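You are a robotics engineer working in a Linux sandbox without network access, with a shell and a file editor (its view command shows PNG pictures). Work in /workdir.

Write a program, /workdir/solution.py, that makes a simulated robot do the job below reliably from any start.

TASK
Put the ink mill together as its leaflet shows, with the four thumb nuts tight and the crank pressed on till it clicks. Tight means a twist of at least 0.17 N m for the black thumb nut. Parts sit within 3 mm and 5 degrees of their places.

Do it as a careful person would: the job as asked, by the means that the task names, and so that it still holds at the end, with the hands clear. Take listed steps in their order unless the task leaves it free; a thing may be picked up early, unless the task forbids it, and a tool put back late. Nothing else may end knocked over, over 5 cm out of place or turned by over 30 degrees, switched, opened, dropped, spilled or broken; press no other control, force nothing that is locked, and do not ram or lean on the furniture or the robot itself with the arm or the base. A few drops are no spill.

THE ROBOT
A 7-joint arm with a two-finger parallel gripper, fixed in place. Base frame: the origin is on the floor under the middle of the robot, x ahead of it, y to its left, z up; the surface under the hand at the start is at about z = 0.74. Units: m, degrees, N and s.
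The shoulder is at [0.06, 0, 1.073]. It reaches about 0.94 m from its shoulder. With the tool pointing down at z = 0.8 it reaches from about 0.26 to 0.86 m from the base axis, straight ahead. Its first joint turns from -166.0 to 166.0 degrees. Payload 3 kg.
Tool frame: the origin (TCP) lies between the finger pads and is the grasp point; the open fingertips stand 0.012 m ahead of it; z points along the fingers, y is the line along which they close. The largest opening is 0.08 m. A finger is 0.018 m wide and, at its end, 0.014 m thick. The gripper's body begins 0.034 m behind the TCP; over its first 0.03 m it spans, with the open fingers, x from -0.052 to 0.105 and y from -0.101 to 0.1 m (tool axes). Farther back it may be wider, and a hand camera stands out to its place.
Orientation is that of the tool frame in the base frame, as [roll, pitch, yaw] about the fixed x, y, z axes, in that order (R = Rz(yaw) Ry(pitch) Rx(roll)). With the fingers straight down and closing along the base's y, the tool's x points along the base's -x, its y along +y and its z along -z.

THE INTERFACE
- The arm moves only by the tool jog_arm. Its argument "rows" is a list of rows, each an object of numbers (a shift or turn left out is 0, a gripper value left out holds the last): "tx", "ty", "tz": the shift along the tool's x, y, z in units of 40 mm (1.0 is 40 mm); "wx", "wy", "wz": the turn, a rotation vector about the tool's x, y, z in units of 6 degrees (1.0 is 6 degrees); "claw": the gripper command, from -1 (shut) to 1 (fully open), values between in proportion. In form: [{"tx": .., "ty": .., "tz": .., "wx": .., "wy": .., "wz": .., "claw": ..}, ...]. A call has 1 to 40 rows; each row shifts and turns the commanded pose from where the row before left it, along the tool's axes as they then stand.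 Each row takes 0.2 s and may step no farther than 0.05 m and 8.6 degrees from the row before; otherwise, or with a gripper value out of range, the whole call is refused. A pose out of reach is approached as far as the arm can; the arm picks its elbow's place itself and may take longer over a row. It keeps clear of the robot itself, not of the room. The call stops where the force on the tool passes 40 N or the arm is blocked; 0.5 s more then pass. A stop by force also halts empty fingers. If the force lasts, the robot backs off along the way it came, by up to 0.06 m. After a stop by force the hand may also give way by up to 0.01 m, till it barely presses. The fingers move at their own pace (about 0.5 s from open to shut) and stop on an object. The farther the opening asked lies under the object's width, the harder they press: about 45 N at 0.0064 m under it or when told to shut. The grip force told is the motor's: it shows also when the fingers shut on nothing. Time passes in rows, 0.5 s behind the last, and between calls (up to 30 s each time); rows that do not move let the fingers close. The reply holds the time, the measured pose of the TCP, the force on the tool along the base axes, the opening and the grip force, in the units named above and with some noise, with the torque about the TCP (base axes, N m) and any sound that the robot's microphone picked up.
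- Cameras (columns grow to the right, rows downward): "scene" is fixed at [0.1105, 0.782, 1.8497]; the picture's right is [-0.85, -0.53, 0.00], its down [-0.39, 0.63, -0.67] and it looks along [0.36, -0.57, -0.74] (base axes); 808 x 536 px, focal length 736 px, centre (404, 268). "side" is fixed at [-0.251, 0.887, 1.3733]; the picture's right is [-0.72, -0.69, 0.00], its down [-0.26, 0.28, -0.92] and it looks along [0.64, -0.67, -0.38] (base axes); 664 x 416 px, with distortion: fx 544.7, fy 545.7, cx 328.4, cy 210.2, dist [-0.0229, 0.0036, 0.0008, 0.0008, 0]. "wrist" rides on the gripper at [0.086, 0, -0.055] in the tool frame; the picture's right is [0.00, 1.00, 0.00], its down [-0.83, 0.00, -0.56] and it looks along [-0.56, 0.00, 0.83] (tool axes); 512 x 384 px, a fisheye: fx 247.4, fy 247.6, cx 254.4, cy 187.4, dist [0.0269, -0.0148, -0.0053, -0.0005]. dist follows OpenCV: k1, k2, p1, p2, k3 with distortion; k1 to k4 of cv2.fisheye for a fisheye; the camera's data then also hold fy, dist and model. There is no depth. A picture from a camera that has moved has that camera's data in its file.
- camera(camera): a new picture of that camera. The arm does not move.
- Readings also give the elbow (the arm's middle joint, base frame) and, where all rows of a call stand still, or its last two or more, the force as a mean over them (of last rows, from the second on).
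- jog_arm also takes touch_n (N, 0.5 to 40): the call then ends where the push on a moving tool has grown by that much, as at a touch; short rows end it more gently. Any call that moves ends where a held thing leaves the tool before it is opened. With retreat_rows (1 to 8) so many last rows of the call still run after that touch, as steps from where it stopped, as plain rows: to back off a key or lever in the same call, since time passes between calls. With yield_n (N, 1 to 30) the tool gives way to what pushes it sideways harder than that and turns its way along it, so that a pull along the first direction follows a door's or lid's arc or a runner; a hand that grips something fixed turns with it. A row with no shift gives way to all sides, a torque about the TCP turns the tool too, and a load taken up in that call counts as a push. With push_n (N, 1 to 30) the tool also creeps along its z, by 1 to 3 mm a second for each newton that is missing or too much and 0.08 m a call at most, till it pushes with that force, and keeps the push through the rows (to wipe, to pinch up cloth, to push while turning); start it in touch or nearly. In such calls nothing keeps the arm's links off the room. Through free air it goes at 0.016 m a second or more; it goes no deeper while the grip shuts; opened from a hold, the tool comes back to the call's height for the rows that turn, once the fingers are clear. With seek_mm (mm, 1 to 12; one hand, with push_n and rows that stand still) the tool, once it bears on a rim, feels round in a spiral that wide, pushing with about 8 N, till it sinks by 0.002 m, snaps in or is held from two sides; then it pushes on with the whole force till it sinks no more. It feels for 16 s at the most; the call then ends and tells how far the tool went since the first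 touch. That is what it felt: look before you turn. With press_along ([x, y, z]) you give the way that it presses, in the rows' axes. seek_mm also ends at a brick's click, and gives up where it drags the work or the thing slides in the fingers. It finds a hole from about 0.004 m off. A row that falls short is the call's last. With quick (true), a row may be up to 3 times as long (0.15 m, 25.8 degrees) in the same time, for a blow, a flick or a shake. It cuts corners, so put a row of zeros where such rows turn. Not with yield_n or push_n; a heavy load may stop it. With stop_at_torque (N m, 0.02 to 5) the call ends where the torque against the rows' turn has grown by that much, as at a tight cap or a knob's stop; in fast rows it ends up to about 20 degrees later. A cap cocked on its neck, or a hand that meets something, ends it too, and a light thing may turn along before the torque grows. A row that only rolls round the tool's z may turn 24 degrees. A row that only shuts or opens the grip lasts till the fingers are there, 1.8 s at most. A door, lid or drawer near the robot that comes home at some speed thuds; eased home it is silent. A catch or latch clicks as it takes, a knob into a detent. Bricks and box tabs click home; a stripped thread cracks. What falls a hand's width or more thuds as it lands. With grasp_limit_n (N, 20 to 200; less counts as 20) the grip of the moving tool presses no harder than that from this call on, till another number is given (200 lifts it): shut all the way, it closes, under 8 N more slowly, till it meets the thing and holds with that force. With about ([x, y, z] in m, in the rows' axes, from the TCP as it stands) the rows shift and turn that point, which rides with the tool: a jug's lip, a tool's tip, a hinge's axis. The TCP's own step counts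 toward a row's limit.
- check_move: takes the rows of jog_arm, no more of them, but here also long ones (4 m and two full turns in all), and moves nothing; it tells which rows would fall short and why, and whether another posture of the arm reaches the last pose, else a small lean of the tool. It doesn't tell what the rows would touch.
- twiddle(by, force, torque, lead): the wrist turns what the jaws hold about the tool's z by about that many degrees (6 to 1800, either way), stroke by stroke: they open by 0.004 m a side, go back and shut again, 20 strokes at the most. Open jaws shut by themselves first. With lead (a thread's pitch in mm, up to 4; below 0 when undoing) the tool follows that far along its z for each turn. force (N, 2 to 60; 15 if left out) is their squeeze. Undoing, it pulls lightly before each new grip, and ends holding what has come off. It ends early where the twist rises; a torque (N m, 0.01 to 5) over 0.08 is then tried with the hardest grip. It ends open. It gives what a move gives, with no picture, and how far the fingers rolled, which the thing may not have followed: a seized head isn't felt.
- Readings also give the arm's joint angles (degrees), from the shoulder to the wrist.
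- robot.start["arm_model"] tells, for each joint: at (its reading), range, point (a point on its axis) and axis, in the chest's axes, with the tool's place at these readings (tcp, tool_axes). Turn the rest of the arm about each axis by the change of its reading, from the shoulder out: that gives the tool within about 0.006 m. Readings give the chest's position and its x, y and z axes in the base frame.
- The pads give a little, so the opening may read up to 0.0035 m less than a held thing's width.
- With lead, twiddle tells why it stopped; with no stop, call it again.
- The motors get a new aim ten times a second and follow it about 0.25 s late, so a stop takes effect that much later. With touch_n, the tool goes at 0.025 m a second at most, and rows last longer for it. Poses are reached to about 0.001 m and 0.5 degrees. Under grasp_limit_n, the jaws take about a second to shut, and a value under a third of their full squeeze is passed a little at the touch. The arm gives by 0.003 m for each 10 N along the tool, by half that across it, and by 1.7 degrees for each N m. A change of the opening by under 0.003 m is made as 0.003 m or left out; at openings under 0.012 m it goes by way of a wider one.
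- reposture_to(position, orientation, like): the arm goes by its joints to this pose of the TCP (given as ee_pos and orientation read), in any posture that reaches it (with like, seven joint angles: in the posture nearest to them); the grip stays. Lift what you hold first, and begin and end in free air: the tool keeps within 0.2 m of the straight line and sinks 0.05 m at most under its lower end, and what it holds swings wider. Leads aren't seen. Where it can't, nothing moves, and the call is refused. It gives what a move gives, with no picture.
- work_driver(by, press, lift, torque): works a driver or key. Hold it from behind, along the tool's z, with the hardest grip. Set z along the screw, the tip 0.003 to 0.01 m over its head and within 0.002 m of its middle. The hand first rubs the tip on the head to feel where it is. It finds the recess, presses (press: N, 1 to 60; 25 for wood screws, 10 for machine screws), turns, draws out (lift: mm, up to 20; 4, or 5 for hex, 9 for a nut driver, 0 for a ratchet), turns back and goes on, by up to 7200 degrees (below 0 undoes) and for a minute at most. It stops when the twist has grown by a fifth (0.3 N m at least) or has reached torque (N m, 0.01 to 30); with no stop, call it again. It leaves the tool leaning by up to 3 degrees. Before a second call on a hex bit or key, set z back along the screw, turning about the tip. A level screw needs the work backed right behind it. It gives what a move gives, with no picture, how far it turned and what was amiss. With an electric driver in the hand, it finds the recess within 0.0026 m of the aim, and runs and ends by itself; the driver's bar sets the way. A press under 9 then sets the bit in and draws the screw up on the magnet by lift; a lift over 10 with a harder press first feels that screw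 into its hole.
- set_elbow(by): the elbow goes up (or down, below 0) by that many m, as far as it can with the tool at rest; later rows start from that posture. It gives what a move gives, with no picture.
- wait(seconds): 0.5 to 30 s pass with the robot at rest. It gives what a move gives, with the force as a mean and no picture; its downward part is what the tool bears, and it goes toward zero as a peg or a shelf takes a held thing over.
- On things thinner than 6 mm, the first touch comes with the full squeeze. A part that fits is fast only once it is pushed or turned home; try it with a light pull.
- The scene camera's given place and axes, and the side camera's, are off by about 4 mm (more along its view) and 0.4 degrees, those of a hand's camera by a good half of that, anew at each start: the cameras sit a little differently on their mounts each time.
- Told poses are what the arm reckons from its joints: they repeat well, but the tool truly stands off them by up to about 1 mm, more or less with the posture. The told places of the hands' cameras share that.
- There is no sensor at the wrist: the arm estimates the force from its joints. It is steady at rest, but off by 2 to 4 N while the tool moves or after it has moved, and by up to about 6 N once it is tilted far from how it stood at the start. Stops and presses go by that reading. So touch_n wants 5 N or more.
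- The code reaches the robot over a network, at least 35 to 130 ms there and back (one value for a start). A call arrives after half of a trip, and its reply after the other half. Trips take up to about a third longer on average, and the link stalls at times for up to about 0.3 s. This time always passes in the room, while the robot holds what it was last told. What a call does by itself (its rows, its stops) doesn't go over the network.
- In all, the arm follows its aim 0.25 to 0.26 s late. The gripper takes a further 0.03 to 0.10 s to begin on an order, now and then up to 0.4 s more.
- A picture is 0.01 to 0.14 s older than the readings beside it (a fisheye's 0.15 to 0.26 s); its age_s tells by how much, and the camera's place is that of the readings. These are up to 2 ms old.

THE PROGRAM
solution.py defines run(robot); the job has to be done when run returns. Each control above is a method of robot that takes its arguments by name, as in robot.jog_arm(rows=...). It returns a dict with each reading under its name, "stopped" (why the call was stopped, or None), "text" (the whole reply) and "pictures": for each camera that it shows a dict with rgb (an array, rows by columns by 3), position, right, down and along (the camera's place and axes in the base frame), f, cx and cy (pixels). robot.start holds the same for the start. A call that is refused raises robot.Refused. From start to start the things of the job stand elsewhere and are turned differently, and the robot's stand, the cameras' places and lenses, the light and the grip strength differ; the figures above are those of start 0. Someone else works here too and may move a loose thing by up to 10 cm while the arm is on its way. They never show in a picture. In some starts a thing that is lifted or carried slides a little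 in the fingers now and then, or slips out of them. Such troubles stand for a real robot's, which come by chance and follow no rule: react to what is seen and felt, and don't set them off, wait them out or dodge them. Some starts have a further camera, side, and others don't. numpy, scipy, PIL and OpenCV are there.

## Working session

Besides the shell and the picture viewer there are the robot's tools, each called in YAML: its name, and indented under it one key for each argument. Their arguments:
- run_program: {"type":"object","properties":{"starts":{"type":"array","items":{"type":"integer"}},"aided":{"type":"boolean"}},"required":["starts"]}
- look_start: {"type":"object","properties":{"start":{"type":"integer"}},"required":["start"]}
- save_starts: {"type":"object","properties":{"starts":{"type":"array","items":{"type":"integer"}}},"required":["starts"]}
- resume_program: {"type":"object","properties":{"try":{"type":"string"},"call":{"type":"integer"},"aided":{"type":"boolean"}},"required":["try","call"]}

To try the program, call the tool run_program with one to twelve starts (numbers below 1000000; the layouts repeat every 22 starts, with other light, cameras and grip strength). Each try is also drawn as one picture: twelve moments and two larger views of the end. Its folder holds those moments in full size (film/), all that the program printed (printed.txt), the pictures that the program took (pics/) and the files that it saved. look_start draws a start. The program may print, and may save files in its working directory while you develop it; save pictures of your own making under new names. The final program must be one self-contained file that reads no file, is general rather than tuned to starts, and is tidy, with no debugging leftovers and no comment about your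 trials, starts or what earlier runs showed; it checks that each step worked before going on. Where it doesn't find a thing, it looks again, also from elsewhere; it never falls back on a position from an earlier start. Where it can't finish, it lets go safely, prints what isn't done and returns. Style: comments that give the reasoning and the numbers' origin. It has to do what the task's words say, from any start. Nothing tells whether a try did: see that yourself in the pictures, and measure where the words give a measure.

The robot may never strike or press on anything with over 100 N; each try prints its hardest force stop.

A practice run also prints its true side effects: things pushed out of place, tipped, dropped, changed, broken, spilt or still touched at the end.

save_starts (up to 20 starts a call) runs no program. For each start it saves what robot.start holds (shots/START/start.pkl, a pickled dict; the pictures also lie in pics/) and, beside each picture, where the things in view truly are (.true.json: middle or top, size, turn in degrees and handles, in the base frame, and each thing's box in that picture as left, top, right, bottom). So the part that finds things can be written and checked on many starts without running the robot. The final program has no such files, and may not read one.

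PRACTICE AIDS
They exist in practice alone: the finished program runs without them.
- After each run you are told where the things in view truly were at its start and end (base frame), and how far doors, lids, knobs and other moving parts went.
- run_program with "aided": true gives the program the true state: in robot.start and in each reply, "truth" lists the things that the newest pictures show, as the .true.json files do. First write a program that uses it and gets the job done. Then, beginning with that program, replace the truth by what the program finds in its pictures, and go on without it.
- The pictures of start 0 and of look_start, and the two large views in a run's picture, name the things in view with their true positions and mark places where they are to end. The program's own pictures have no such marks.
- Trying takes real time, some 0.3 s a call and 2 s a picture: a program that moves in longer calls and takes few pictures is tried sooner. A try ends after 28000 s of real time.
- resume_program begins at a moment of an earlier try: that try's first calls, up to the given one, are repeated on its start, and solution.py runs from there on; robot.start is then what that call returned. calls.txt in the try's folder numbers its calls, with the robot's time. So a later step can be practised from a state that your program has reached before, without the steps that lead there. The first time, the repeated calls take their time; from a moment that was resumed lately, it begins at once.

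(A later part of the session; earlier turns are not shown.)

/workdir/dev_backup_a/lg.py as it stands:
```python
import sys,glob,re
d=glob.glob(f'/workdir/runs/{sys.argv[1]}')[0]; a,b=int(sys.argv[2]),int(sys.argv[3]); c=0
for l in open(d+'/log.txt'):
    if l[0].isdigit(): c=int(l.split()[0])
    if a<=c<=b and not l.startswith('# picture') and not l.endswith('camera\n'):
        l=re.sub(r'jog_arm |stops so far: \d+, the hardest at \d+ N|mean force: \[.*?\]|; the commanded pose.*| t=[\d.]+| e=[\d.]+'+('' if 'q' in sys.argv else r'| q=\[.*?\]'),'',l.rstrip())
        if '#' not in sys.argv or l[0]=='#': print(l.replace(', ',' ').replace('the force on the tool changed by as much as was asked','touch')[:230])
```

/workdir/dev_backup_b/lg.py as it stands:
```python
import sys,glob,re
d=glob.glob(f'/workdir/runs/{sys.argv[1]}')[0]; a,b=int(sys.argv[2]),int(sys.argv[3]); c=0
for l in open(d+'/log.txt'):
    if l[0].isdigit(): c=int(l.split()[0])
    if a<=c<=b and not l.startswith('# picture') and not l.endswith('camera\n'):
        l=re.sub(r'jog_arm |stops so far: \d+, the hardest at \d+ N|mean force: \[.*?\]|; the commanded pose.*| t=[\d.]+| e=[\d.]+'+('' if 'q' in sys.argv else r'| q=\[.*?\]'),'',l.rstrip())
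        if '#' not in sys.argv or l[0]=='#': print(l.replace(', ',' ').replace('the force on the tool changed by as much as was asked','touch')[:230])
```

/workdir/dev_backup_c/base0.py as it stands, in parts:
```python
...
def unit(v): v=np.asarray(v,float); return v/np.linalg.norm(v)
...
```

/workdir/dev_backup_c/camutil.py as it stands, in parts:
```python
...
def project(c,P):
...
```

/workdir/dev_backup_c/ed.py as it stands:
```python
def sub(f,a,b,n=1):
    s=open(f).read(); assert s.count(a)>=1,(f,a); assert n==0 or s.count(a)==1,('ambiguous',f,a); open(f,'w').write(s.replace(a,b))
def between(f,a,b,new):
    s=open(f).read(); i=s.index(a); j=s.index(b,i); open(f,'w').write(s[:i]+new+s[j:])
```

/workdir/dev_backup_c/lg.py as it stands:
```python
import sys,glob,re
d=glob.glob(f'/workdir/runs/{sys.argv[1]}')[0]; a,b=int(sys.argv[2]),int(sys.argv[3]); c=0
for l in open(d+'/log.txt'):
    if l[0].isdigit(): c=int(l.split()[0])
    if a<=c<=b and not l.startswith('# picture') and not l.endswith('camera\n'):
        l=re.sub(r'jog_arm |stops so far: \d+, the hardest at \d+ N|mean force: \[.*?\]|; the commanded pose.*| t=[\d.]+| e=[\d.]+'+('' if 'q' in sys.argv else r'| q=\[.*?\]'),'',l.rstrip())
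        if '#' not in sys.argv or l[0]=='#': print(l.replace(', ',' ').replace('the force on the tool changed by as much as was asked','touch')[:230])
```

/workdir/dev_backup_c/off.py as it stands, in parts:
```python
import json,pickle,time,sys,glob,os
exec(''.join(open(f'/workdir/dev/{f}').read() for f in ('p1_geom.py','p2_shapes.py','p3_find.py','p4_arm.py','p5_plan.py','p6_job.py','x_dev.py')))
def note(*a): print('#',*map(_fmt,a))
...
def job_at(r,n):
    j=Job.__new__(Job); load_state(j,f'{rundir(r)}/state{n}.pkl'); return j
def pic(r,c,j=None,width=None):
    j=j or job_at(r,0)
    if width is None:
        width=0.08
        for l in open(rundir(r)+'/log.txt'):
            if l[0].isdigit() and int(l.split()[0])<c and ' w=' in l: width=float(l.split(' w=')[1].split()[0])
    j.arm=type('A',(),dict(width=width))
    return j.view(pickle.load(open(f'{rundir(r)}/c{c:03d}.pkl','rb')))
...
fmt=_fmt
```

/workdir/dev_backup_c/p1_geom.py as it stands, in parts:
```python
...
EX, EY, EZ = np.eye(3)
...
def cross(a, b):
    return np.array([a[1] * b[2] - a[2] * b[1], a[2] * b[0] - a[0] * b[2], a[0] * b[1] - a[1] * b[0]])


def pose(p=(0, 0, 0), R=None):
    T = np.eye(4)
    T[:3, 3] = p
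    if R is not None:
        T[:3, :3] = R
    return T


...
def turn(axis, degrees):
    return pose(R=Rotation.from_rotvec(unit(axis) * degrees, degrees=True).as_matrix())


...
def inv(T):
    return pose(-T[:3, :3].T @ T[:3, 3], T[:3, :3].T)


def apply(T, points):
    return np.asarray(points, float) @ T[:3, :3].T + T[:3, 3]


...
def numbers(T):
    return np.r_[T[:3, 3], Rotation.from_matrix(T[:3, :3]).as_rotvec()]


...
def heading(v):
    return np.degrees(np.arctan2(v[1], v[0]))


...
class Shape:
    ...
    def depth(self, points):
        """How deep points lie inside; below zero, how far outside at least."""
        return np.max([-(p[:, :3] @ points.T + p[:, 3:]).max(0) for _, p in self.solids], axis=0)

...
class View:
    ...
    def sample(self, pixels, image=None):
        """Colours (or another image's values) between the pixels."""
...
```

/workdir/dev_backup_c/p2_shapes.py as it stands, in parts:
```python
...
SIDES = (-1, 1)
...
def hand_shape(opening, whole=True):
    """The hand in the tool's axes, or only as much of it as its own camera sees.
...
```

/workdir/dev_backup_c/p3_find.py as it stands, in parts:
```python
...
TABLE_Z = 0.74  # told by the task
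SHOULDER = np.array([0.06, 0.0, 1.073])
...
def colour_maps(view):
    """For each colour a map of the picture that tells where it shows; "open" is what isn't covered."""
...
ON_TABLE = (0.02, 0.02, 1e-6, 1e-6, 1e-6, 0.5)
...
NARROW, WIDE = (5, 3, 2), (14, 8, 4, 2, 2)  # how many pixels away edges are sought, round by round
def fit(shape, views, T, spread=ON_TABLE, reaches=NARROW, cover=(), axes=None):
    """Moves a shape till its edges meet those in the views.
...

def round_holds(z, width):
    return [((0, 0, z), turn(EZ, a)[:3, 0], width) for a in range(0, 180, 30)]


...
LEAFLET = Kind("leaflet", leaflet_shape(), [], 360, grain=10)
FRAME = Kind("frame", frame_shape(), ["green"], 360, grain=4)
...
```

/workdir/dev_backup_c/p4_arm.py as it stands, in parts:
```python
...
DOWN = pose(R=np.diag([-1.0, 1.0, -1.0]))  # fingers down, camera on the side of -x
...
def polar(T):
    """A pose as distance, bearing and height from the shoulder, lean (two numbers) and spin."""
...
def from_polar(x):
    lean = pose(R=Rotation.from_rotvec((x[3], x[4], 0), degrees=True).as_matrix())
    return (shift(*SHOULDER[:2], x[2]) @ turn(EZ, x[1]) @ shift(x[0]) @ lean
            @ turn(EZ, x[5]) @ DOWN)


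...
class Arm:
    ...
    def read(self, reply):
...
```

View /workdir/pics/a.png

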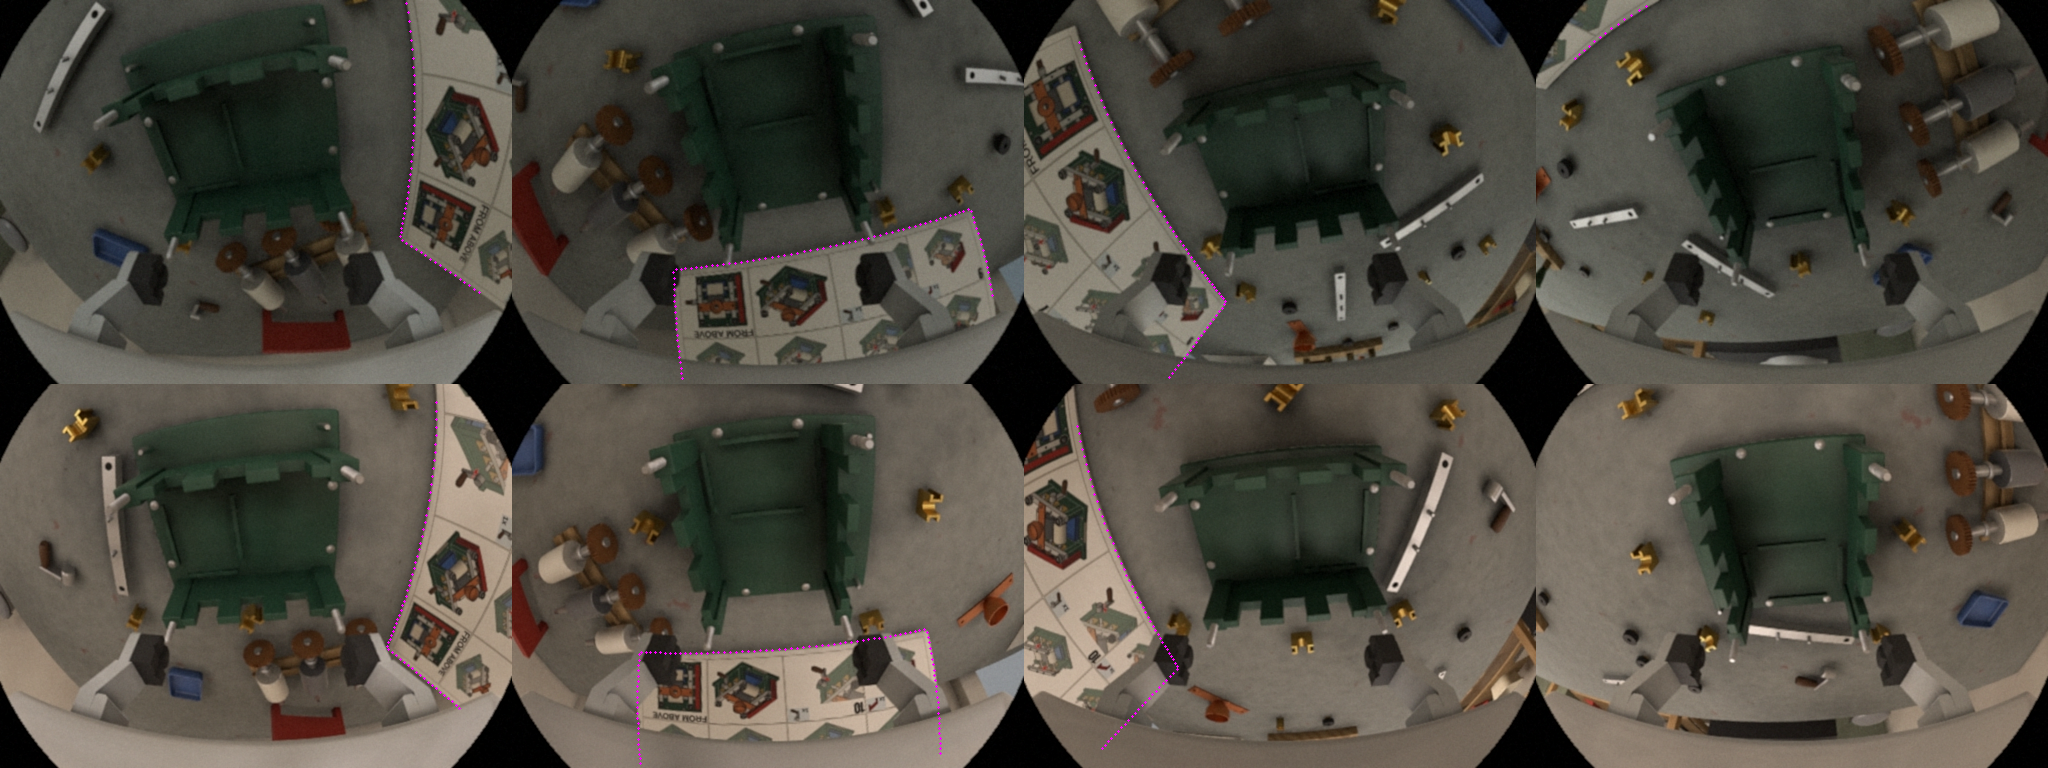

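```bash
cd /workdir/dev; cat > t.py <<'EOF'
exec(open('off.py').read())
for d in sorted(glob.glob('/workdir/runs/02[02]*')):
    r=d.split('/')[-1]
    j=job_at(r,0); b=j.bench
    fr=b.frame.T; L=b.leaflet.T
    rel=inv(fr)@L
    rooms=[]
    b.parts=[b.frame,b.leaflet]; b.parts=[b.leaflet]
    for spin in range(-90,181,30):
        T=from_polar((*polar(fr@DOWN)[:2],TABLE_Z+0.15,0,0,spin)); rooms.append(min(-hand_shape(0.08).depth(apply(inv(T)@L,LEAFLET.points)).max(),9))
    print(r,int(r.split('start')[1])%22,fmt(polar(fr@DOWN)[:2]),'rel',fmt(rel[:2,3]),round(heading(rel[:3,0])),'bearing-rel',round(heading(L[:3,0])-heading(fr[:3,3]-SHOULDER)),'room',round(min(rooms),3))
EOF
python t.py; python lg.py 022_start51 0 40;  python lg.py 022_start47 0 30
```

```text
020_start25 3 [0.63 -15.7] rel [0.168 0.0436] -1 bearing-rel 14 room 0.095
020_start28 6 [0.619 -11.2] rel [0.161 0.0308] 2 bearing-rel 13 room 0.092
020_start30 8 [0.646 -19.9] rel [0.176 -0.0184] -1 bearing-rel 19 room 0.1
020_start31 9 [0.608 -1.88] rel [0.175 0.000674] -2 bearing-rel 0 room 0.098
020_start33 11 [0.645 -19.9] rel [0.172 -0.0922] 1 bearing-rel 21 room 0.096
020_start35 13 [0.619 -11.2] rel [0.183 -0.00057] 0 bearing-rel 11 room 0.103
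020_start36 14 [0.675 42.6] rel [0.17 -0.02] 2 bearing-rel 4 room 0.094
020_start37 15 [0.679 38.6] rel [0.182 -0.000569] 0 bearing-rel 6 room 0.102
020_start38 16 [0.645 -59.6] rel [0.16 -0.0425] -5 bearing-rel 10 room 0.093
020_start39 17 [0.686 34.3] rel [0.176 -0.0335] -1 bearing-rel 9 room 0.1
020_start40 18 [0.646 -19.8] rel [0.169 0.0589] -1 bearing-rel 19 room 0.096
020_start41 19 [0.675 42.6] rel [0.178 0.00887] 1 bearing-rel 4 room 0.1
022_start20 20 [0.645 -19.8] rel [0.182 -0.000475] 0 bearing-rel 20 room 0.103
022_start21 21 [0.646 -19.9] rel [0.169 -0.00863] 0 bearing-rel 20 room 0.095
022_start44 0 [0.608 -1.83] rel [0.183 -0.000798] 0 bearing-rel 2 room 0.102
022_start45 1 [0.661 -6.13] rel [0.183 0.000145] 0 bearing-rel 6 room 0.102
022_start46 2 [0.612 7.55] rel [0.183 -0.000339] 0 bearing-rel -8 room 0.102
022_start47 3 [0.63 -15.7] rel [0.168 0.0438] -1 bearing-rel 14 room 0.095
022_start48 4 [0.63 -15.5] rel [0.163 -0.0344] 1 bearing-rel 17 room 0.092
022_start49 5 [0.619 -11.2] rel [0.183 0.000413] 0 bearing-rel 12 room 0.103
022_start50 6 [0.618 -11.2] rel [0.16 0.0312] 2 bearing-rel 14 room 0.092
022_start51 7 [0.698 30.2] rel [0.0428 -0.259] 16 bearing-rel 31 room -0.008
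022_start52 8 [0.646 -19.9] rel [0.176 -0.0185] -1 bearing-rel 19 room 0.1
022_start53 9 [0.608 -1.89] rel [0.175 -0.000133] -1 bearing-rel 0 room 0.098
1 ((rows 19)) p=[0.6347 0.3419 0.8895] F=[-2.2 0.4 -0.7] M=[-0.02 -0.1 -0.03] w=0.0799 g=0.1
3 ((rows 27)) p=[0.6344 0.3434 0.8904] F=[1.0 0.2 -0.6] M=[-0.13 -0.12 0.0] w=0.0799 g=0.1
5 ((rows 27)) p=[0.6343 0.3436 0.8899] F=[-0.5 -0.7 0.2] M=[0.04 -0.14 -0.04] w=0.0799 g=0.1
7 ((rows 25)) p=[0.6346 0.3425 0.8898] F=[-0.5 0.1 -0.7] M=[-0.09 0.04 -0.01] w=0.0799 g=0.0
# calibrated [1.4 3.2 -2.3 | 1.5 -0.7 -0.5] 0.189
9 ((rows 40)) p=[0.4875 0.2511 0.8896] F=[0.3 0.3 -0.4] M=[0.09 0.17 0.01] w=0.0799 g=0.1
10 ((rows 10)) p=[0.6614 0.3543 0.8905] F=[0.9 -0.3 -0.8] M=[0.05 0.24 -0.01] w=0.0799 g=0.0
12 ((rows 21)) p=[0.6624 0.354 0.8901] F=[0.3 0.0 -0.2] M=[-0.03 -0.03 -0.01] w=0.0799 g=0.1
14 ((rows 26)) p=[0.6621 0.3538 0.8887] F=[-0.8 0.0 -1.2] M=[0.18 0.05 -0.09] w=0.0799 g=0.1
16 ((rows 22)) p=[0.6623 0.3539 0.8903] F=[-0.2 0.9 0.5] M=[-0.01 -0.02 0.17] w=0.0799 g=0.0
# calibrated [-1.8 -2.9 -2.3 | -0.4 0.1 0.2] 0.803
18 ((rows 32)) p=[0.6488 0.3375 0.9505] F=[1.3 1.5 -1.3] M=[-0.23 0.12 0.04] w=0.0799 g=0.0
20 ((rows 10)) p=[0.4569 0.5263 0.95] F=[1.0 0.3 -1.4] M=[0.15 0.07 -0.07] w=0.0799 g=0.1
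22 ((rows 9)) p=[0.2822 0.3486 0.9499] F=[-0.1 0.6 0.3] M=[0.08 -0.01 -0.08] w=0.0799 g=0.1
24 ((rows 10)) p=[0.4734 0.1604 0.9501] F=[0.2 1.2 -0.9] M=[0.0 0.25 -0.17] w=0.0799 g=0.0
26 ((rows 10)) p=[0.6637 -0.0318 0.9506] F=[-1.6 1.2 -0.8] M=[-0.04 -0.2 -0.07] w=0.0799 g=0.2
28 ((rows 10)) p=[0.8167 0.1419 0.9498] F=[-0.5 -0.6 0.6] M=[0.2 -0.26 -0.09] w=0.0799 g=0.1
# leaflet [-5.5 -6.9 -0.0 | 0.0 -0.0 -0.1]
# found thumb nut 0.989 [-0.208 0.455 -0.000267] 0
# found thumb nut 0.986 [-0.212 0.37 -0.000206] 0
# found cap bar 0.948 [0.108 0.123 -0.000148] 0
# found thumb nut 0.94 [-0.144 0.0105 2.43e-05] 0
# found guard 0.887 [0.00578 -0.366 0.000236] 0
# found bearing block 0.878 [0.137 0.00848 -7.73e-05] 0
# found hopper 0.869 [0.0842 0.287 -0.000255] 0
# found thumb nut 0.843 [0.0131 0.27 -0.000217] 0
# found bearing block 0.835 [-0.0522 0.399 -0.000285] 0
# found crank 0.832 [-0.228 -0.237 0.00673] 0
# found dish 0.815 [-0.149 -0.374 0.000298] 0
# found bearing block 0.81 [-0.117 0.316 -0.000202] 0
# found cap bar 0.808 [-0.0871 0.171 -0.00011] 0
# found white roller 0.79 [-0.0477 -0.21 0.0238] 0
# found bearing block 0.762 [-0.175 0.276 -0.000152] 0
# found bearing block 0.6 [-0.0216 0.187 -0.000145] 0
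# found cap bar 0.576 [0.188 0.0335 -0.000114] 0
# found cap bar 0.468 [-0.12 -0.566 0.000424] 0
# found cap bar 0.443 [-0.349 -0.567 0.000508] 0
# found cap bar 0.426 [0.182 0.148 -0.000193] 0
# found crank 0.338 [-0.0689 0.579 0.00609] 0
# found drive roller 0.333 [-0.0454 0.647 0.0232] 0
# found white roller 0.296 [0.189 0.181 0.0235] 0
# found bearing block 0.285 [-0.116 0.51 -0.00034] 0
# found drive roller 0.268 [-0.111 0.576 0.0233] 0
# found thumb nut 0.266 [-0.0487 -0.0758 5.05e-05] 0
# found thumb nut 0.264 [-0.221 -0.26 0.000244] 0
# found crank 0.256 [0.0166 -0.21 0.00662] 0
# found crank 0.223 [-0.019 0.581 0.00607] 0
# found drive roller 0.212 [0.126 0.495 0.0233] 0
# found cap bar 0.207 [-0.436 -0.371 0.000402] 0
# found crank 0.205 [-0.107 -0.166 0.00664] 0
# found crank 0.198 [0.126 0.541 0.00605] 0
# ======== step 0 call 29 cpu 24.7
30 ((rows 18)) p=[0.8221 -0.0181 0.8175] F=[0.5 0.2 0.2] M=[0.04 0.11 0.09] w=0.068 g=0.2
# close look dish 0.774 [-1.2 0.5 -0.0 | 0.0 0.0 -0.3]
# take 2.17 True 0.054 0.068 [0.762 -1.4 0.762 -8.62 -5.07 -59.6] skew 1.48e-15 [3.8 -3.36e-09 21.5]
32 ((rows 2)) p=[0.8213 -0.0191 0.8068] F=[0.3 1.4 0.2] M=[-0.04 0.11 0.11] w=0.068 g=0.1
33 ((rows 9) (touch_n 6)) p=[0.8222 -0.0176 0.7621] F=[1.5 -0.2 0.7] M=[0.01 0.26 0.05] w=0.068 g=0.1
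34 ((rows 1)) p=[0.8223 -0.0179 0.7618] F=[1.8 -0.2 0.7] M=[-0.03 0.31 0.03] w=0.0531 g=43.6 
# gripped 0.0531 [0.2 1.1 0.0 | -0.2 -0.0 0.2]
35 ((rows 5)) p=[0.8222 -0.0181 0.8016] F=[-0.7 1.1 -2.4] M=[-0.12 -0.11 -0.1] w=0.0531 g=44.4
# in hand 0.0531 0.942 [-0.7 -0.5 1.4 | 0.1 -0.0 0.2]
37 ((rows 20)) p=[0.6349 0.3249 0.8163] F=[0.8 -0.1 -0.8] M=[-0.12 0.02 0.15] w=0.0531 g=43.8
# in hand 0.0531 0.866 [-0.7 0.1 0.3 | -0.1 -0.5 -0.0]
# frame 0.735 [0.1 0.2 -0.5 | -0.3 -0.0 0.1]
39 ((rows 5) (touch_n 6)) p=[0.6354 0.3261 0.7985] F=[-0.1 1.6 -0.3] M=[-0.05 -0.11 0.16] w=0.0531 g=43.9
40 ((rows 2)) p=[0.6355 0.3259 0.7998] F=[-0.5 1.0 -0.8] M=[-0.11 -0.09 0.06] w=0.0531 g=44.1
1 set_elbow ((by 0.3)) p=[0.3682 -0.3168 1.1241] F=[-0.6 0.3 1.9] M=[0.01 -0.11 0.01] w=0.08 g=0.1 out of reach approached as far as the arm can: row 1
# elbow 0.0626
2 ((rows 26)) p=[0.6815 -0.1718 0.8906] F=[0.0 0.0 -0.3] M=[-0.11 0.08 0.28] w=0.08 g=0.0
4 ((rows 15)) p=[0.6822 -0.1723 0.8895] F=[0.6 1.4 0.5] M=[-0.21 0.05 0.12] w=0.08 g=0.0
6 ((rows 15)) p=[0.6814 -0.171 0.8905] F=[0.2 -0.1 0.6] M=[-0.12 -0.12 0.2] w=0.08 g=0.0
8 ((rows 15)) p=[0.681 -0.1709 0.8894] F=[-1.1 -0.4 0.4] M=[0.0 -0.1 0.26] w=0.08 g=0.0
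# calibrated [-0.2 0.8 -5.9 | -0.2 0.1 0.1] 0.264
10 ((rows 39)) p=[0.6596 -0.1755 0.8906] F=[0.6 -0.3 -0.9] M=[-0.03 0.07 0.17] w=0.08 g=0.0
12 ((rows 15)) p=[0.6598 -0.176 0.8901] F=[0.7 -0.1 0.2] M=[0.0 0.0 0.21] w=0.08 g=0.0
14 ((rows 13)) p=[0.6601 -0.1767 0.8897] F=[0.3 0.4 -0.3] M=[-0.23 -0.02 0.24] w=0.08 g=0.1
16 ((rows 14)) p=[0.66 -0.1762 0.8894] F=[0.8 -0.2 0.2] M=[0.0 0.26 0.26] w=0.08 g=0.0
# calibrated [-0.7 1.5 -7.0 | -0.2 0.2 0.2] 0.793
18 ((rows 27)) p=[0.6461 -0.1707 0.9503] F=[0.1 0.9 -0.2] M=[-0.17 0.0 0.26] w=0.08 g=0.0
20 ((rows 9)) p=[0.6458 0.1004 0.95] F=[-0.2 -0.3 0.3] M=[-0.06 -0.09 0.21] w=0.08 g=0.0
22 ((rows 9)) p=[0.3965 0.0998 0.9498] F=[-0.2 0.7 0.0] M=[-0.02 0.06 0.22] w=0.08 g=0.1
24 ((rows 12)) p=[0.3978 -0.1707 0.9489] F=[0.6 0.6 -0.3] M=[-0.2 -0.1 0.25] w=0.08 g=0.1
26 ((rows 11)) p=[0.3981 -0.4411 0.952] F=[0.4 -0.2 0.6] M=[0.08 0.0 0.2] w=0.08 g=0.0
28 ((rows 10)) p=[0.6472 -0.4399 0.9489] F=[0.2 0.6 -0.8] M=[-0.21 0.0 0.27] w=0.08 g=0.0
# leaflet [-15.0 -1.3 0.0 | 0.0 0.0 -0.3]
# found bearing block 0.955 [-0.119 -0.029 -3.74e-05] 0
# found thumb nut 0.945 [0.0687 0.361 -2.68e-05] 0
# found thumb nut 0.939 [0.0206 0.154 1.34e-05] 0
# found thumb nut 0.917 [0.0495 0.21 1.66e-05] 0
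# found bearing block 0.912 [-0.18 0.35 -0.000244] 0
# found bearing block 0.851 [-0.00102 0.252 -4.52e-05] 0
# found hopper 0.849 [-0.196 0.11 -0.000162] 0
# found bearing block 0.847 [-0.134 0.193 -0.00014] 0
# found guard 0.846 [0.0227 -0.388 0.000232] 0
# found cap bar 0.843 [0.0918 0.202 5.74e-05] 0
# found thumb nut 0.836 [-0.0585 0.205 -7.75e-05] 0
# found bearing block 0.814 [0.046 -0.0963 0.000136] 0
# found crank 0.778 [-0.191 -0.167 0.00645] 0
# found bearing block 0.725 [-0.0774 0.4 -0.000172] 0
# found white roller 0.702 [0.045 -0.243 0.0239] 0
# found cap bar 0.681 [-0.174 -0.0213 -8.93e-05] 0
# found dish 0.68 [-0.236 -0.245 -5.58e-05] 0
# found white roller 0.678 [-0.07 -0.198 0.0238] 0
# found drive roller 0.613 [-0.0149 -0.22 0.0238] 0
# found drive roller 0.322 [-0.0127 0.676 0.0235] 0
# found thumb nut 0.307 [-0.0167 -0.262 0.000146] 0
# found crank 0.266 [-0.0186 0.583 0.00631] 0
# found drive roller 0.248 [-0.0612 0.66 0.0234] 0
# found thumb nut 0.241 [0.00332 -0.163 0.000125] 0
# found thumb nut 0.23 [0.049 -0.0767 0.000131] 0
# found cap bar 0.226 [-0.486 -0.121 -0.000327] 0
# found drive roller 0.209 [0.0826 -0.199 0.0239] 0
# found drive roller 0.206 [-0.156 -0.149 0.0237] 0
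# found drive roller 0.203 [-0.0703 0.61 0.0234] 0
# found hopper 0.2 [0.103 0.599 -9.11e-05] 0
# ======== step 0 call 29 cpu 26.3
30 ((rows 13)) p=[0.4311 -0.4162 0.8155] F=[0.3 0.5 2.1] M=[-0.16 0.11 0.23] w=0.068 g=0.1
```

```bash
cd /workdir/dev; cat > t.py <<'EOF'
exec(open('off.py').read())
def find_leaflet(views, frame):
    rim, way = LEAFLET.shape.points[::4], LEAFLET.shape.tangents[::4]
    inward = 0.012 * unit(np.cross(way, np.cross(rim.mean(0) - rim, way)))
    places = np.mgrid[-0.4:0.41:0.02, -0.4:0.41:0.02, 0:1].reshape(3, -1).T + frame[:3, 3]
    yaws = heading(frame[:3, 3] - SHOULDER) + np.arange(-45, 46, 5)
    merits = np.zeros((len(yaws), len(places)))
    for view in views:
        light = np.log(cv2.GaussianBlur(view.smooth.mean(2), (0, 0), 1.5) + 5)
        light[~colour_maps(view)["open"]] = np.nan
        for k, yaw in enumerate(yaws):
            a, b = (view.project(apply(turn(EZ, yaw), rim + j * inward) + places[:, None]) for j in SIDES)
            merits[k] += np.nansum(np.tanh(5 * (view.sample(b, light) - view.sample(a, light))), axis=1)
    k, j = np.unravel_index(merits.argmax(), merits.shape)
    far=np.linalg.norm(places-places[j],axis=1)>0.08
    T=pose(places[j]) @ turn(EZ, yaws[k])
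    return (*fit(LEAFLET.shape, views, T, ON_TABLE,(20,*WIDE),[(FRAME.shape,frame)]), merits.max()/len(rim), merits[:,far].max()/len(rim))
for d in sorted(glob.glob('/workdir/runs/02[02]*')):
    r=d.split('/')[-1]
    j=job_at(r,0); b=j.bench
    cs=[];c=0;last=None
    for l in open(d+'/log.txt'):
        if l.endswith('camera\n'): cs.append(int(l.split()[0]))
        if l.startswith('# calibrated'): last=cs[-4:]
        if '====' in l: break
    vs=[pic(r,c,j,0.08) for c in last]
    t=time.time(); T,s,m,m2=find_leaflet(vs,b.frame.T)
    print(r,fmt(numbers(inv(b.leaflet.T)@T)),fmt([s,m,m2,time.time()-t]),fmt((inv(b.frame.T)@T)[:2,3]))
EOF
python t.py
```

```text
020_start25 [0.2 0.2 0.0 | -0.0 0.0 -0.2] (1 0.94 0.865 1.38) [0.168 0.0438]
020_start28 [0.2 0.6 0.0 | 0.0 -0.0 -0.2] (1 0.798 0.738 1.2) [0.161 0.0314]
020_start30 [0.1 0.1 -0.0 | 0.0 -0.0 -0.0] (1 0.792 0.728 1.21) [0.176 -0.0182]
020_start31 [-88.6 -98.9 0.0 | 0.0 -0.0 3.1] (0.124 0.688 0.591 1.23) [0.0839 -0.0958]
020_start33 [-126.7 175.9 0.0 | 0.0 -0.0 21.7] (0.155 0.672 0.667 1.23) [0.0425 0.0816]
020_start35 [-116.5 -65.9 0.0 | -0.0 -0.0 -4.8] (0.189 0.683 0.668 1.24) [0.0667 -0.0667]
020_start36 [-97.6 102.7 0.0 | 0.0 0.0 3.8] (0.184 0.678 0.671 1.22) [0.0689 0.0793]
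020_start37 [-99.2 -68.7 0.0 | 0.0 0.0 5.7] (0.244 0.771 0.736 1.26) [0.083 -0.0696]
020_start38 [-73.9 -47.4 0.0 | -0.0 0.0 5.2] (0.142 0.681 0.588 1.45) [0.0825 -0.0836]
020_start39 [-91.1 -58.3 0.0 | 0.0 -0.0 6.8] (0.223 0.681 0.644 1.53) [0.0835 -0.0902]
020_start40 [-0.4 -0.6 0.0 | 0.0 -0.0 0.2] (0.995 0.857 0.716 1.34) [0.169 0.0583]
020_start41 [-0.3 110.5 0.0 | 0.0 0.0 0.1] (0.738 0.669 0.61 1.41) [0.176 0.119]
022_start20 [-103.0 -21.1 -0.0 | 0.0 -0.0 9.0] (0.211 0.738 0.713 1.41) [0.0794 -0.0215]
022_start21 [-0.1 0.6 0.0 | -0.0 0.0 -0.1] (0.982 0.865 0.803 1.38) [0.169 -0.00804]
022_start44 [-100.7 13.5 0.0 | 0.0 -0.0 3.4] (0.215 0.772 0.66 1.34) [0.0819 0.0124]
022_start45 [-123.7 -134.5 0.1 | 0.0 0.0 -6.0] (0.135 0.697 0.607 1.25) [0.0588 -0.134]
022_start46 [-110.1 -53.9 0.0 | -0.0 -0.0 -2.7] (0.157 0.669 0.654 1.16) [0.0727 -0.0544]
022_start47 [-86.0 45.1 -0.1 | 0.0 -0.0 -2.0] (0.293 0.869 0.747 1.19) [0.0833 0.091]
022_start48 [-0.0 100.9 -0.0 | 0.0 0.0 -0.0] (0.75 0.758 0.739 1.3) [0.161 0.0665]
022_start49 [0.3 109.9 0.1 | 0.0 0.0 -0.2] (0.681 0.706 0.648 1.36) [0.183 0.11]
022_start50 [-0.0 -0.8 0.0 | -0.0 0.0 0.1] (0.995 0.827 0.781 1.19) [0.16 0.0304]
022_start51 [96.0 198.5 0.0 | 0.0 0.0 -15.8] (0.238 0.727 0.608 1.21) [0.0811 -0.042]
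022_start52 [-97.2 -34.1 -0.0 | -0.0 -0.0 -3.3] (0.289 0.746 0.696 1.24) [0.0788 -0.0514]
022_start53 [-95.7 -57.1 0.1 | 0.0 -0.0 0.7] (0.112 0.688 0.643 1.22) [0.0783 -0.0548]
```

```bash
cd /workdir/dev; cat > t.py <<'EOF'
exec(open('off.py').read())
def find_leaflet(views, frame):
    rim, way = LEAFLET.shape.points[::4], LEAFLET.shape.tangents[::4]
    inward = 0.012 * unit(np.cross(way, np.cross(rim.mean(0) - rim, way)))
    places = np.mgrid[-0.4:0.41:0.02, -0.4:0.41:0.02, 0:1].reshape(3, -1).T + frame[:3, 3]
    yaws = heading(frame[:3, 3] - SHOULDER) + np.arange(-45, 46, 5)
    merits = np.zeros((len(places), len(yaws)))
    for view in views:
        light = np.log(cv2.GaussianBlur(view.smooth.mean(2), (0, 0), 1.5) + 5)
        maps=colour_maps(view)
        light[~maps["open"] | maps["green"]] = np.nan
        for k, yaw in enumerate(yaws):
            a, b = (view.project(apply(turn(EZ, yaw), rim + j * inward) + places[:, None]) for j in SIDES)
            merits[:, k] += np.nansum(np.tanh(5 * (view.sample(b, light) - view.sample(a, light))), axis=1)
    out=[]
    for _ in range(6):
        j, k = np.unravel_index(merits.argmax(), merits.shape)
        T=pose(places[j]) @ turn(EZ, yaws[k])
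        out.append((*fit(LEAFLET.shape, views, T, ON_TABLE,(20,*WIDE),[(FRAME.shape,frame)]), merits.max()/len(rim)))
        merits[np.linalg.norm(places-places[j],axis=1)<0.03]=0
    return out
for d in sorted(glob.glob('/workdir/runs/02[02]*')):
    r=d.split('/')[-1]
    j=job_at(r,0); b=j.bench
    cs=[];c=0;last=None
    for l in open(d+'/log.txt'):
        if l.endswith('camera\n'): cs.append(int(l.split()[0]))
        if l.startswith('# calibrated'): last=cs[-4:]
        if '====' in l: break
    vs=[pic(r,c,j,0.08) for c in last]
    t=time.time(); o=find_leaflet(vs,b.frame.T); T=max(o,key=lambda x:x[1])[0]
    print(r,fmt(numbers(inv(b.leaflet.T)@T)),fmt([(round(s,2),round(m,2)) for _,s,m in o]),round(time.time()-t,1),fmt((inv(b.frame.T)@T)[:2,3]))
EOF
python t.py
```

```text
020_start25 [0.2 0.2 0.0 | -0.0 0.0 -0.2] ((1 0.92) (0.76 0.67) (0.8 0.62) (0.54 0.62) (1 0.55) (0.87 0.52)) 1.4 [0.168 0.0438]
020_start28 [0.2 0.6 0.0 | 0.0 -0.0 -0.2] ((1 0.78) (0.72 0.59) (1 0.54) (0.87 0.53) (0.76 0.52) (0.48 0.51)) 1.4 [0.161 0.0314]
020_start30 [0.1 0.1 -0.0 | 0.0 -0.0 -0.0] ((1 0.79) (0.75 0.65) (0.79 0.59) (0.2 0.47) (0.67 0.47) (1 0.47)) 1.4 [0.176 -0.0182]
020_start31 [-0.1 0.1 0.0 | 0.0 -0.0 -0.1] ((0.74 0.55) (0.86 0.5) (0.27 0.48) (0.99 0.47) (0.56 0.46) (0.64 0.46)) 1.5 [0.175 0.000807]
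020_start33 [0.0 -0.9 0.0 | 0.0 -0.0 0.1] ((0.7 0.66) (0.72 0.6) (0.64 0.59) (0.59 0.59) (1 0.55) (0.59 0.53)) 1.4 [0.172 -0.0932]
020_start35 [-0.5 0.7 0.0 | -0.0 0.0 -0.2] ((1 0.63) (0.73 0.58) (0.69 0.54) (0.91 0.51) (0.86 0.44) (0.61 0.43)) 1.4 [0.183 0.000151]
020_start36 [-0.1 0.2 0.0 | 0.0 0.0 -0.1] ((0.74 0.55) (1 0.52) (0.4 0.51) (0.36 0.48) (0.34 0.48) (0.66 0.47)) 1.4 [0.17 -0.0198]
020_start37 [0.2 1.4 0.0 | 0.0 -0.0 -0.2] ((0.7 0.59) (1 0.57) (0.6 0.51) (0.7 0.5) (0.9 0.49) (0.73 0.47)) 1.4 [0.182 0.000822]
020_start38 [-0.1 0.3 0.0 | -0.0 0.0 -0.1] ((0.57 0.58) (0.99 0.57) (0.82 0.55) (0.71 0.5) (0.22 0.5) (0.49 0.47)) 1.4 [0.16 -0.0423]
020_start39 [-0.0 0.3 0.0 | 0.0 -0.0 -0.1] ((0.73 0.6) (0.83 0.56) (0.98 0.53) (0.9 0.48) (0.31 0.45) (0.98 0.44)) 1.4 [0.176 -0.0331]
020_start40 [-0.4 -0.6 0.0 | 0.0 -0.0 0.2] ((1 0.86) (0.81 0.56) (0.69 0.56) (0.67 0.55) (0.8 0.5) (0.74 0.47)) 1.4 [0.169 0.0583]
020_start41 [-0.2 -0.1 0.0 | 0.0 0.0 0.1] ((0.74 0.67) (0.84 0.57) (1 0.56) (0.61 0.5) (0.54 0.5) (0.85 0.44)) 1.4 [0.178 0.0088]
022_start20 [0.1 0.6 -0.0 | 0.0 -0.0 -0.1] ((1 0.69) (0.77 0.57) (0.73 0.49) (0.76 0.46) (0.22 0.46) (0.24 0.46)) 1.4 [0.183 9.42e-05]
022_start21 [-0.1 0.5 0.0 | -0.0 0.0 -0.1] ((0.98 0.87) (0.79 0.8) (0.76 0.78) (0.72 0.68) (0.99 0.63) (0.78 0.59)) 1.4 [0.169 -0.00808]
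022_start44 [0.0 1.2 0.0 | 0.0 -0.0 -0.2] ((0.39 0.55) (1 0.54) (0.77 0.54) (0.74 0.53) (0.94 0.48) (0.9 0.47)) 1.5 [0.183 0.000444]
022_start45 [-0.1 -0.0 0.1 | 0.0 0.0 0.1] ((1 0.57) (0.7 0.56) (0.84 0.52) (0.83 0.52) (0.87 0.5) (0.32 0.48)) 1.4 [0.182 0.000111]
022_start46 [-0.0 0.1 0.0 | -0.0 -0.0 -0.0] ((1 0.59) (0.91 0.54) (0.4 0.52) (0.98 0.51) (0.39 0.5) (0.72 0.48)) 1.5 [0.183 -0.000221]
022_start47 [-0.2 0.0 -0.1 | 0.0 -0.0 0.0] ((1 0.75) (0.78 0.56) (0.79 0.55) (0.73 0.52) (0.8 0.48) (0.84 0.46)) 1.5 [0.168 0.0438]
022_start48 [-0.1 0.0 -0.0 | 0.0 0.0 -0.0] ((0.75 0.72) (1 0.72) (0.75 0.69) (0.82 0.54) (0.87 0.53) (0.73 0.51)) 1.4 [0.163 -0.0344]
022_start49 [0.9 -0.3 0.1 | 0.0 0.0 0.3] ((0.86 0.62) (0.68 0.62) (0.86 0.53) (0.77 0.53) (0.71 0.49) (0.56 0.49)) 1.4 [0.184 8.01e-05]
022_start50 [-0.0 -0.8 0.0 | -0.0 0.0 0.1] ((0.99 0.83) (0.77 0.69) (0.77 0.62) (0.77 0.58) (0.89 0.55) (0.61 0.54)) 1.4 [0.16 0.0304]
022_start51 [202.0 219.0 0.0 | -0.0 0.0 -15.6] ((1 0.61) (0.5 0.54) (0.72 0.53) (0.8 0.53) (0.39 0.51) (0.87 0.48)) 1.4 [0.178 0.00665]
022_start52 [0.1 0.2 -0.0 | -0.0 -0.0 -0.1] ((1 0.68) (0.73 0.64) (0.66 0.52) (0.77 0.51) (0.25 0.48) (0.45 0.46)) 1.4 [0.177 -0.0183]
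022_start53 [-0.1 1.4 0.1 | 0.0 0.0 -0.2] ((0.81 0.55) (0.88 0.52) (1 0.52) (0.79 0.48) (0.61 0.46) (0.24 0.46)) 1.4 [0.175 0.00131]
```

```bash
cd /workdir/dev; python - <<'EOF'
from ed import *
between('p3_find.py','def find_leaflet(','def round_holds(','''def find_leaflet(views, frame):
    """The leaflet stands by the frame and faces the robot; its rim is brighter than all round it.

    Its print has edges too, so the likeliest places are all fitted. Gives the best, as `fit` does.
    """
    rim, way = LEAFLET.shape.points[::4], LEAFLET.shape.tangents[::4]
    inward = 0.012 * unit(np.cross(way, np.cross(rim.mean(0) - rim, way)))
    places = np.mgrid[-0.4:0.41:0.02, -0.4:0.41:0.02, 0:1].reshape(3, -1).T + frame[:3, 3]
    yaws = heading(frame[:3, 3] - SHOULDER) + np.arange(-60, 61, 5)
    merits = np.zeros((len(places), len(yaws)))
    for view in views:
        light = np.log(cv2.GaussianBlur(view.smooth.mean(2), (0, 0), 1.5) + 5)
        light[~colour_maps(view)["open"] | colour_maps(view)["green"]] = np.nan
        for k, yaw in enumerate(yaws):
            inner, outer = (view.sample(view.project(apply(turn(EZ, yaw), points) + places[:, None]), light)
                            for points in (rim - inward, rim + inward))
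            merits[:, k] += np.nansum(np.tanh(5 * (outer - inner)), axis=1)
    return max((fit(LEAFLET.shape, views, pose(places[k]) @ turn(EZ, yaws[merits[k].argmax()]),
                    ON_TABLE, (20, *WIDE), [(FRAME.shape, frame)])
                for k in np.argsort(-merits.max(1))[:50]), key=lambda found: found[1])


''')
sub('p3_find.py','''            inner, outer = (view.sample(view.project(apply(turn(EZ, yaw), points) + places[:, None]), light)
                            for points in (rim - inward, rim + inward))
            merits[:, k] += np.nansum(np.tanh(5 * (outer - inner)), axis=1)''','''            a, b = (view.project(apply(turn(EZ, yaw), rim + j * inward) + places[:, None]) for j in SIDES)
            merits[:, k] += np.nansum(np.tanh(5 * (view.sample(b, light) - view.sample(a, light))), axis=1)''')
EOF
cat ed.py; cat > t.py <<'EOF'
exec(open('off.py').read())
for d in sorted(glob.glob('/workdir/runs/02[02]*')):
    r=d.split('/')[-1]
    j=job_at(r,0); b=j.bench
    cs=[];c=0;last=None
    for l in open(d+'/log.txt'):
        if l.endswith('camera\n'): cs.append(int(l.split()[0]))
        if l.startswith('# calibrated'): last=cs[-4:]
        if '====' in l: break
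    j.tint=None
    vs=[pic(r,c,j,0.08) for c in last]
    t=time.time(); T,s=find_leaflet(vs,b.frame.T)
    print(r,fmt(numbers(inv(b.leaflet.T)@T)),fmt(s),round(time.time()-t,1),fmt((inv(b.frame.T)@T)[:2,3]))
EOF
python t.py
```

```text
def sub(f,a,b,n=1):
    s=open(f).read(); assert s.count(a)>=1,(f,a); assert n==0 or s.count(a)==1,('ambiguous',f,a); open(f,'w').write(s.replace(a,b))
def between(f,a,b,new):
    s=open(f).read(); i=s.index(a); j=s.index(b,i); open(f,'w').write(s[:i]+new+s[j:])
020_start25 [0.2 0.2 0.0 | -0.0 0.0 -0.2] 1 3.3 [0.168 0.0438]
020_start28 [0.2 0.6 0.0 | 0.0 -0.0 -0.2] 1 3.4 [0.161 0.0314]
020_start30 [0.1 0.1 -0.0 | 0.0 -0.0 -0.0] 1 3.4 [0.176 -0.0182]
020_start31 [-0.1 0.1 0.0 | 0.0 -0.0 -0.1] 0.992 3.1 [0.175 0.000732]
020_start33 [0.0 -0.9 0.0 | 0.0 -0.0 0.1] 1 3.1 [0.172 -0.0932]
020_start35 [-0.5 0.7 0.0 | -0.0 0.0 -0.2] 1 2.9 [0.183 0.000151]
020_start36 [-0.1 0.2 0.0 | 0.0 0.0 -0.1] 1 3.1 [0.17 -0.0198]
020_start37 [0.2 1.4 0.0 | 0.0 -0.0 -0.2] 1 3.3 [0.182 0.000822]
020_start38 [-0.1 0.3 0.0 | -0.0 0.0 -0.1] 1 3.3 [0.16 -0.0423]
020_start39 [-0.0 0.3 0.0 | 0.0 -0.0 -0.1] 0.984 3.1 [0.176 -0.0332]
020_start40 [-0.4 -0.6 0.0 | 0.0 -0.0 0.2] 0.995 3.3 [0.169 0.0582]
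020_start41 [-0.2 -0.1 0.0 | 0.0 0.0 0.1] 1 3.2 [0.178 0.0088]
022_start20 [0.1 0.6 -0.0 | 0.0 -0.0 -0.1] 1 3.2 [0.183 9.42e-05]
022_start21 [-0.1 0.5 0.0 | -0.0 0.0 -0.1] 0.991 3.3 [0.169 -0.00808]
022_start44 [0.0 1.2 0.0 | 0.0 -0.0 -0.2] 1 3.3 [0.183 0.000444]
022_start45 [-0.1 -0.0 0.1 | 0.0 0.0 0.1] 1 3.2 [0.182 0.000111]
022_start46 [-0.0 0.1 0.0 | -0.0 -0.0 -0.0] 1 3.4 [0.183 -0.000221]
022_start47 [-0.2 0.0 -0.1 | 0.0 -0.0 0.0] 1 3.3 [0.168 0.0438]
022_start48 [-0.1 0.0 -0.0 | 0.0 0.0 -0.0] 1 3.3 [0.163 -0.0344]
022_start49 [0.9 -0.3 0.1 | 0.0 0.0 0.3] 0.857 3.0 [0.184 8.01e-05]
022_start50 [-0.0 -0.7 0.0 | -0.0 0.0 0.1] 0.995 3.3 [0.16 0.0305]
022_start51 [202.0 219.0 0.0 | -0.0 0.0 -15.6] 1 3.2 [0.178 0.00665]
022_start52 [0.1 0.2 -0.0 | -0.0 -0.0 -0.1] 1 3.1 [0.177 -0.0183]
022_start53 [-0.1 1.4 0.1 | 0.0 0.0 -0.2] 1 3.0 [0.175 0.00132]
```

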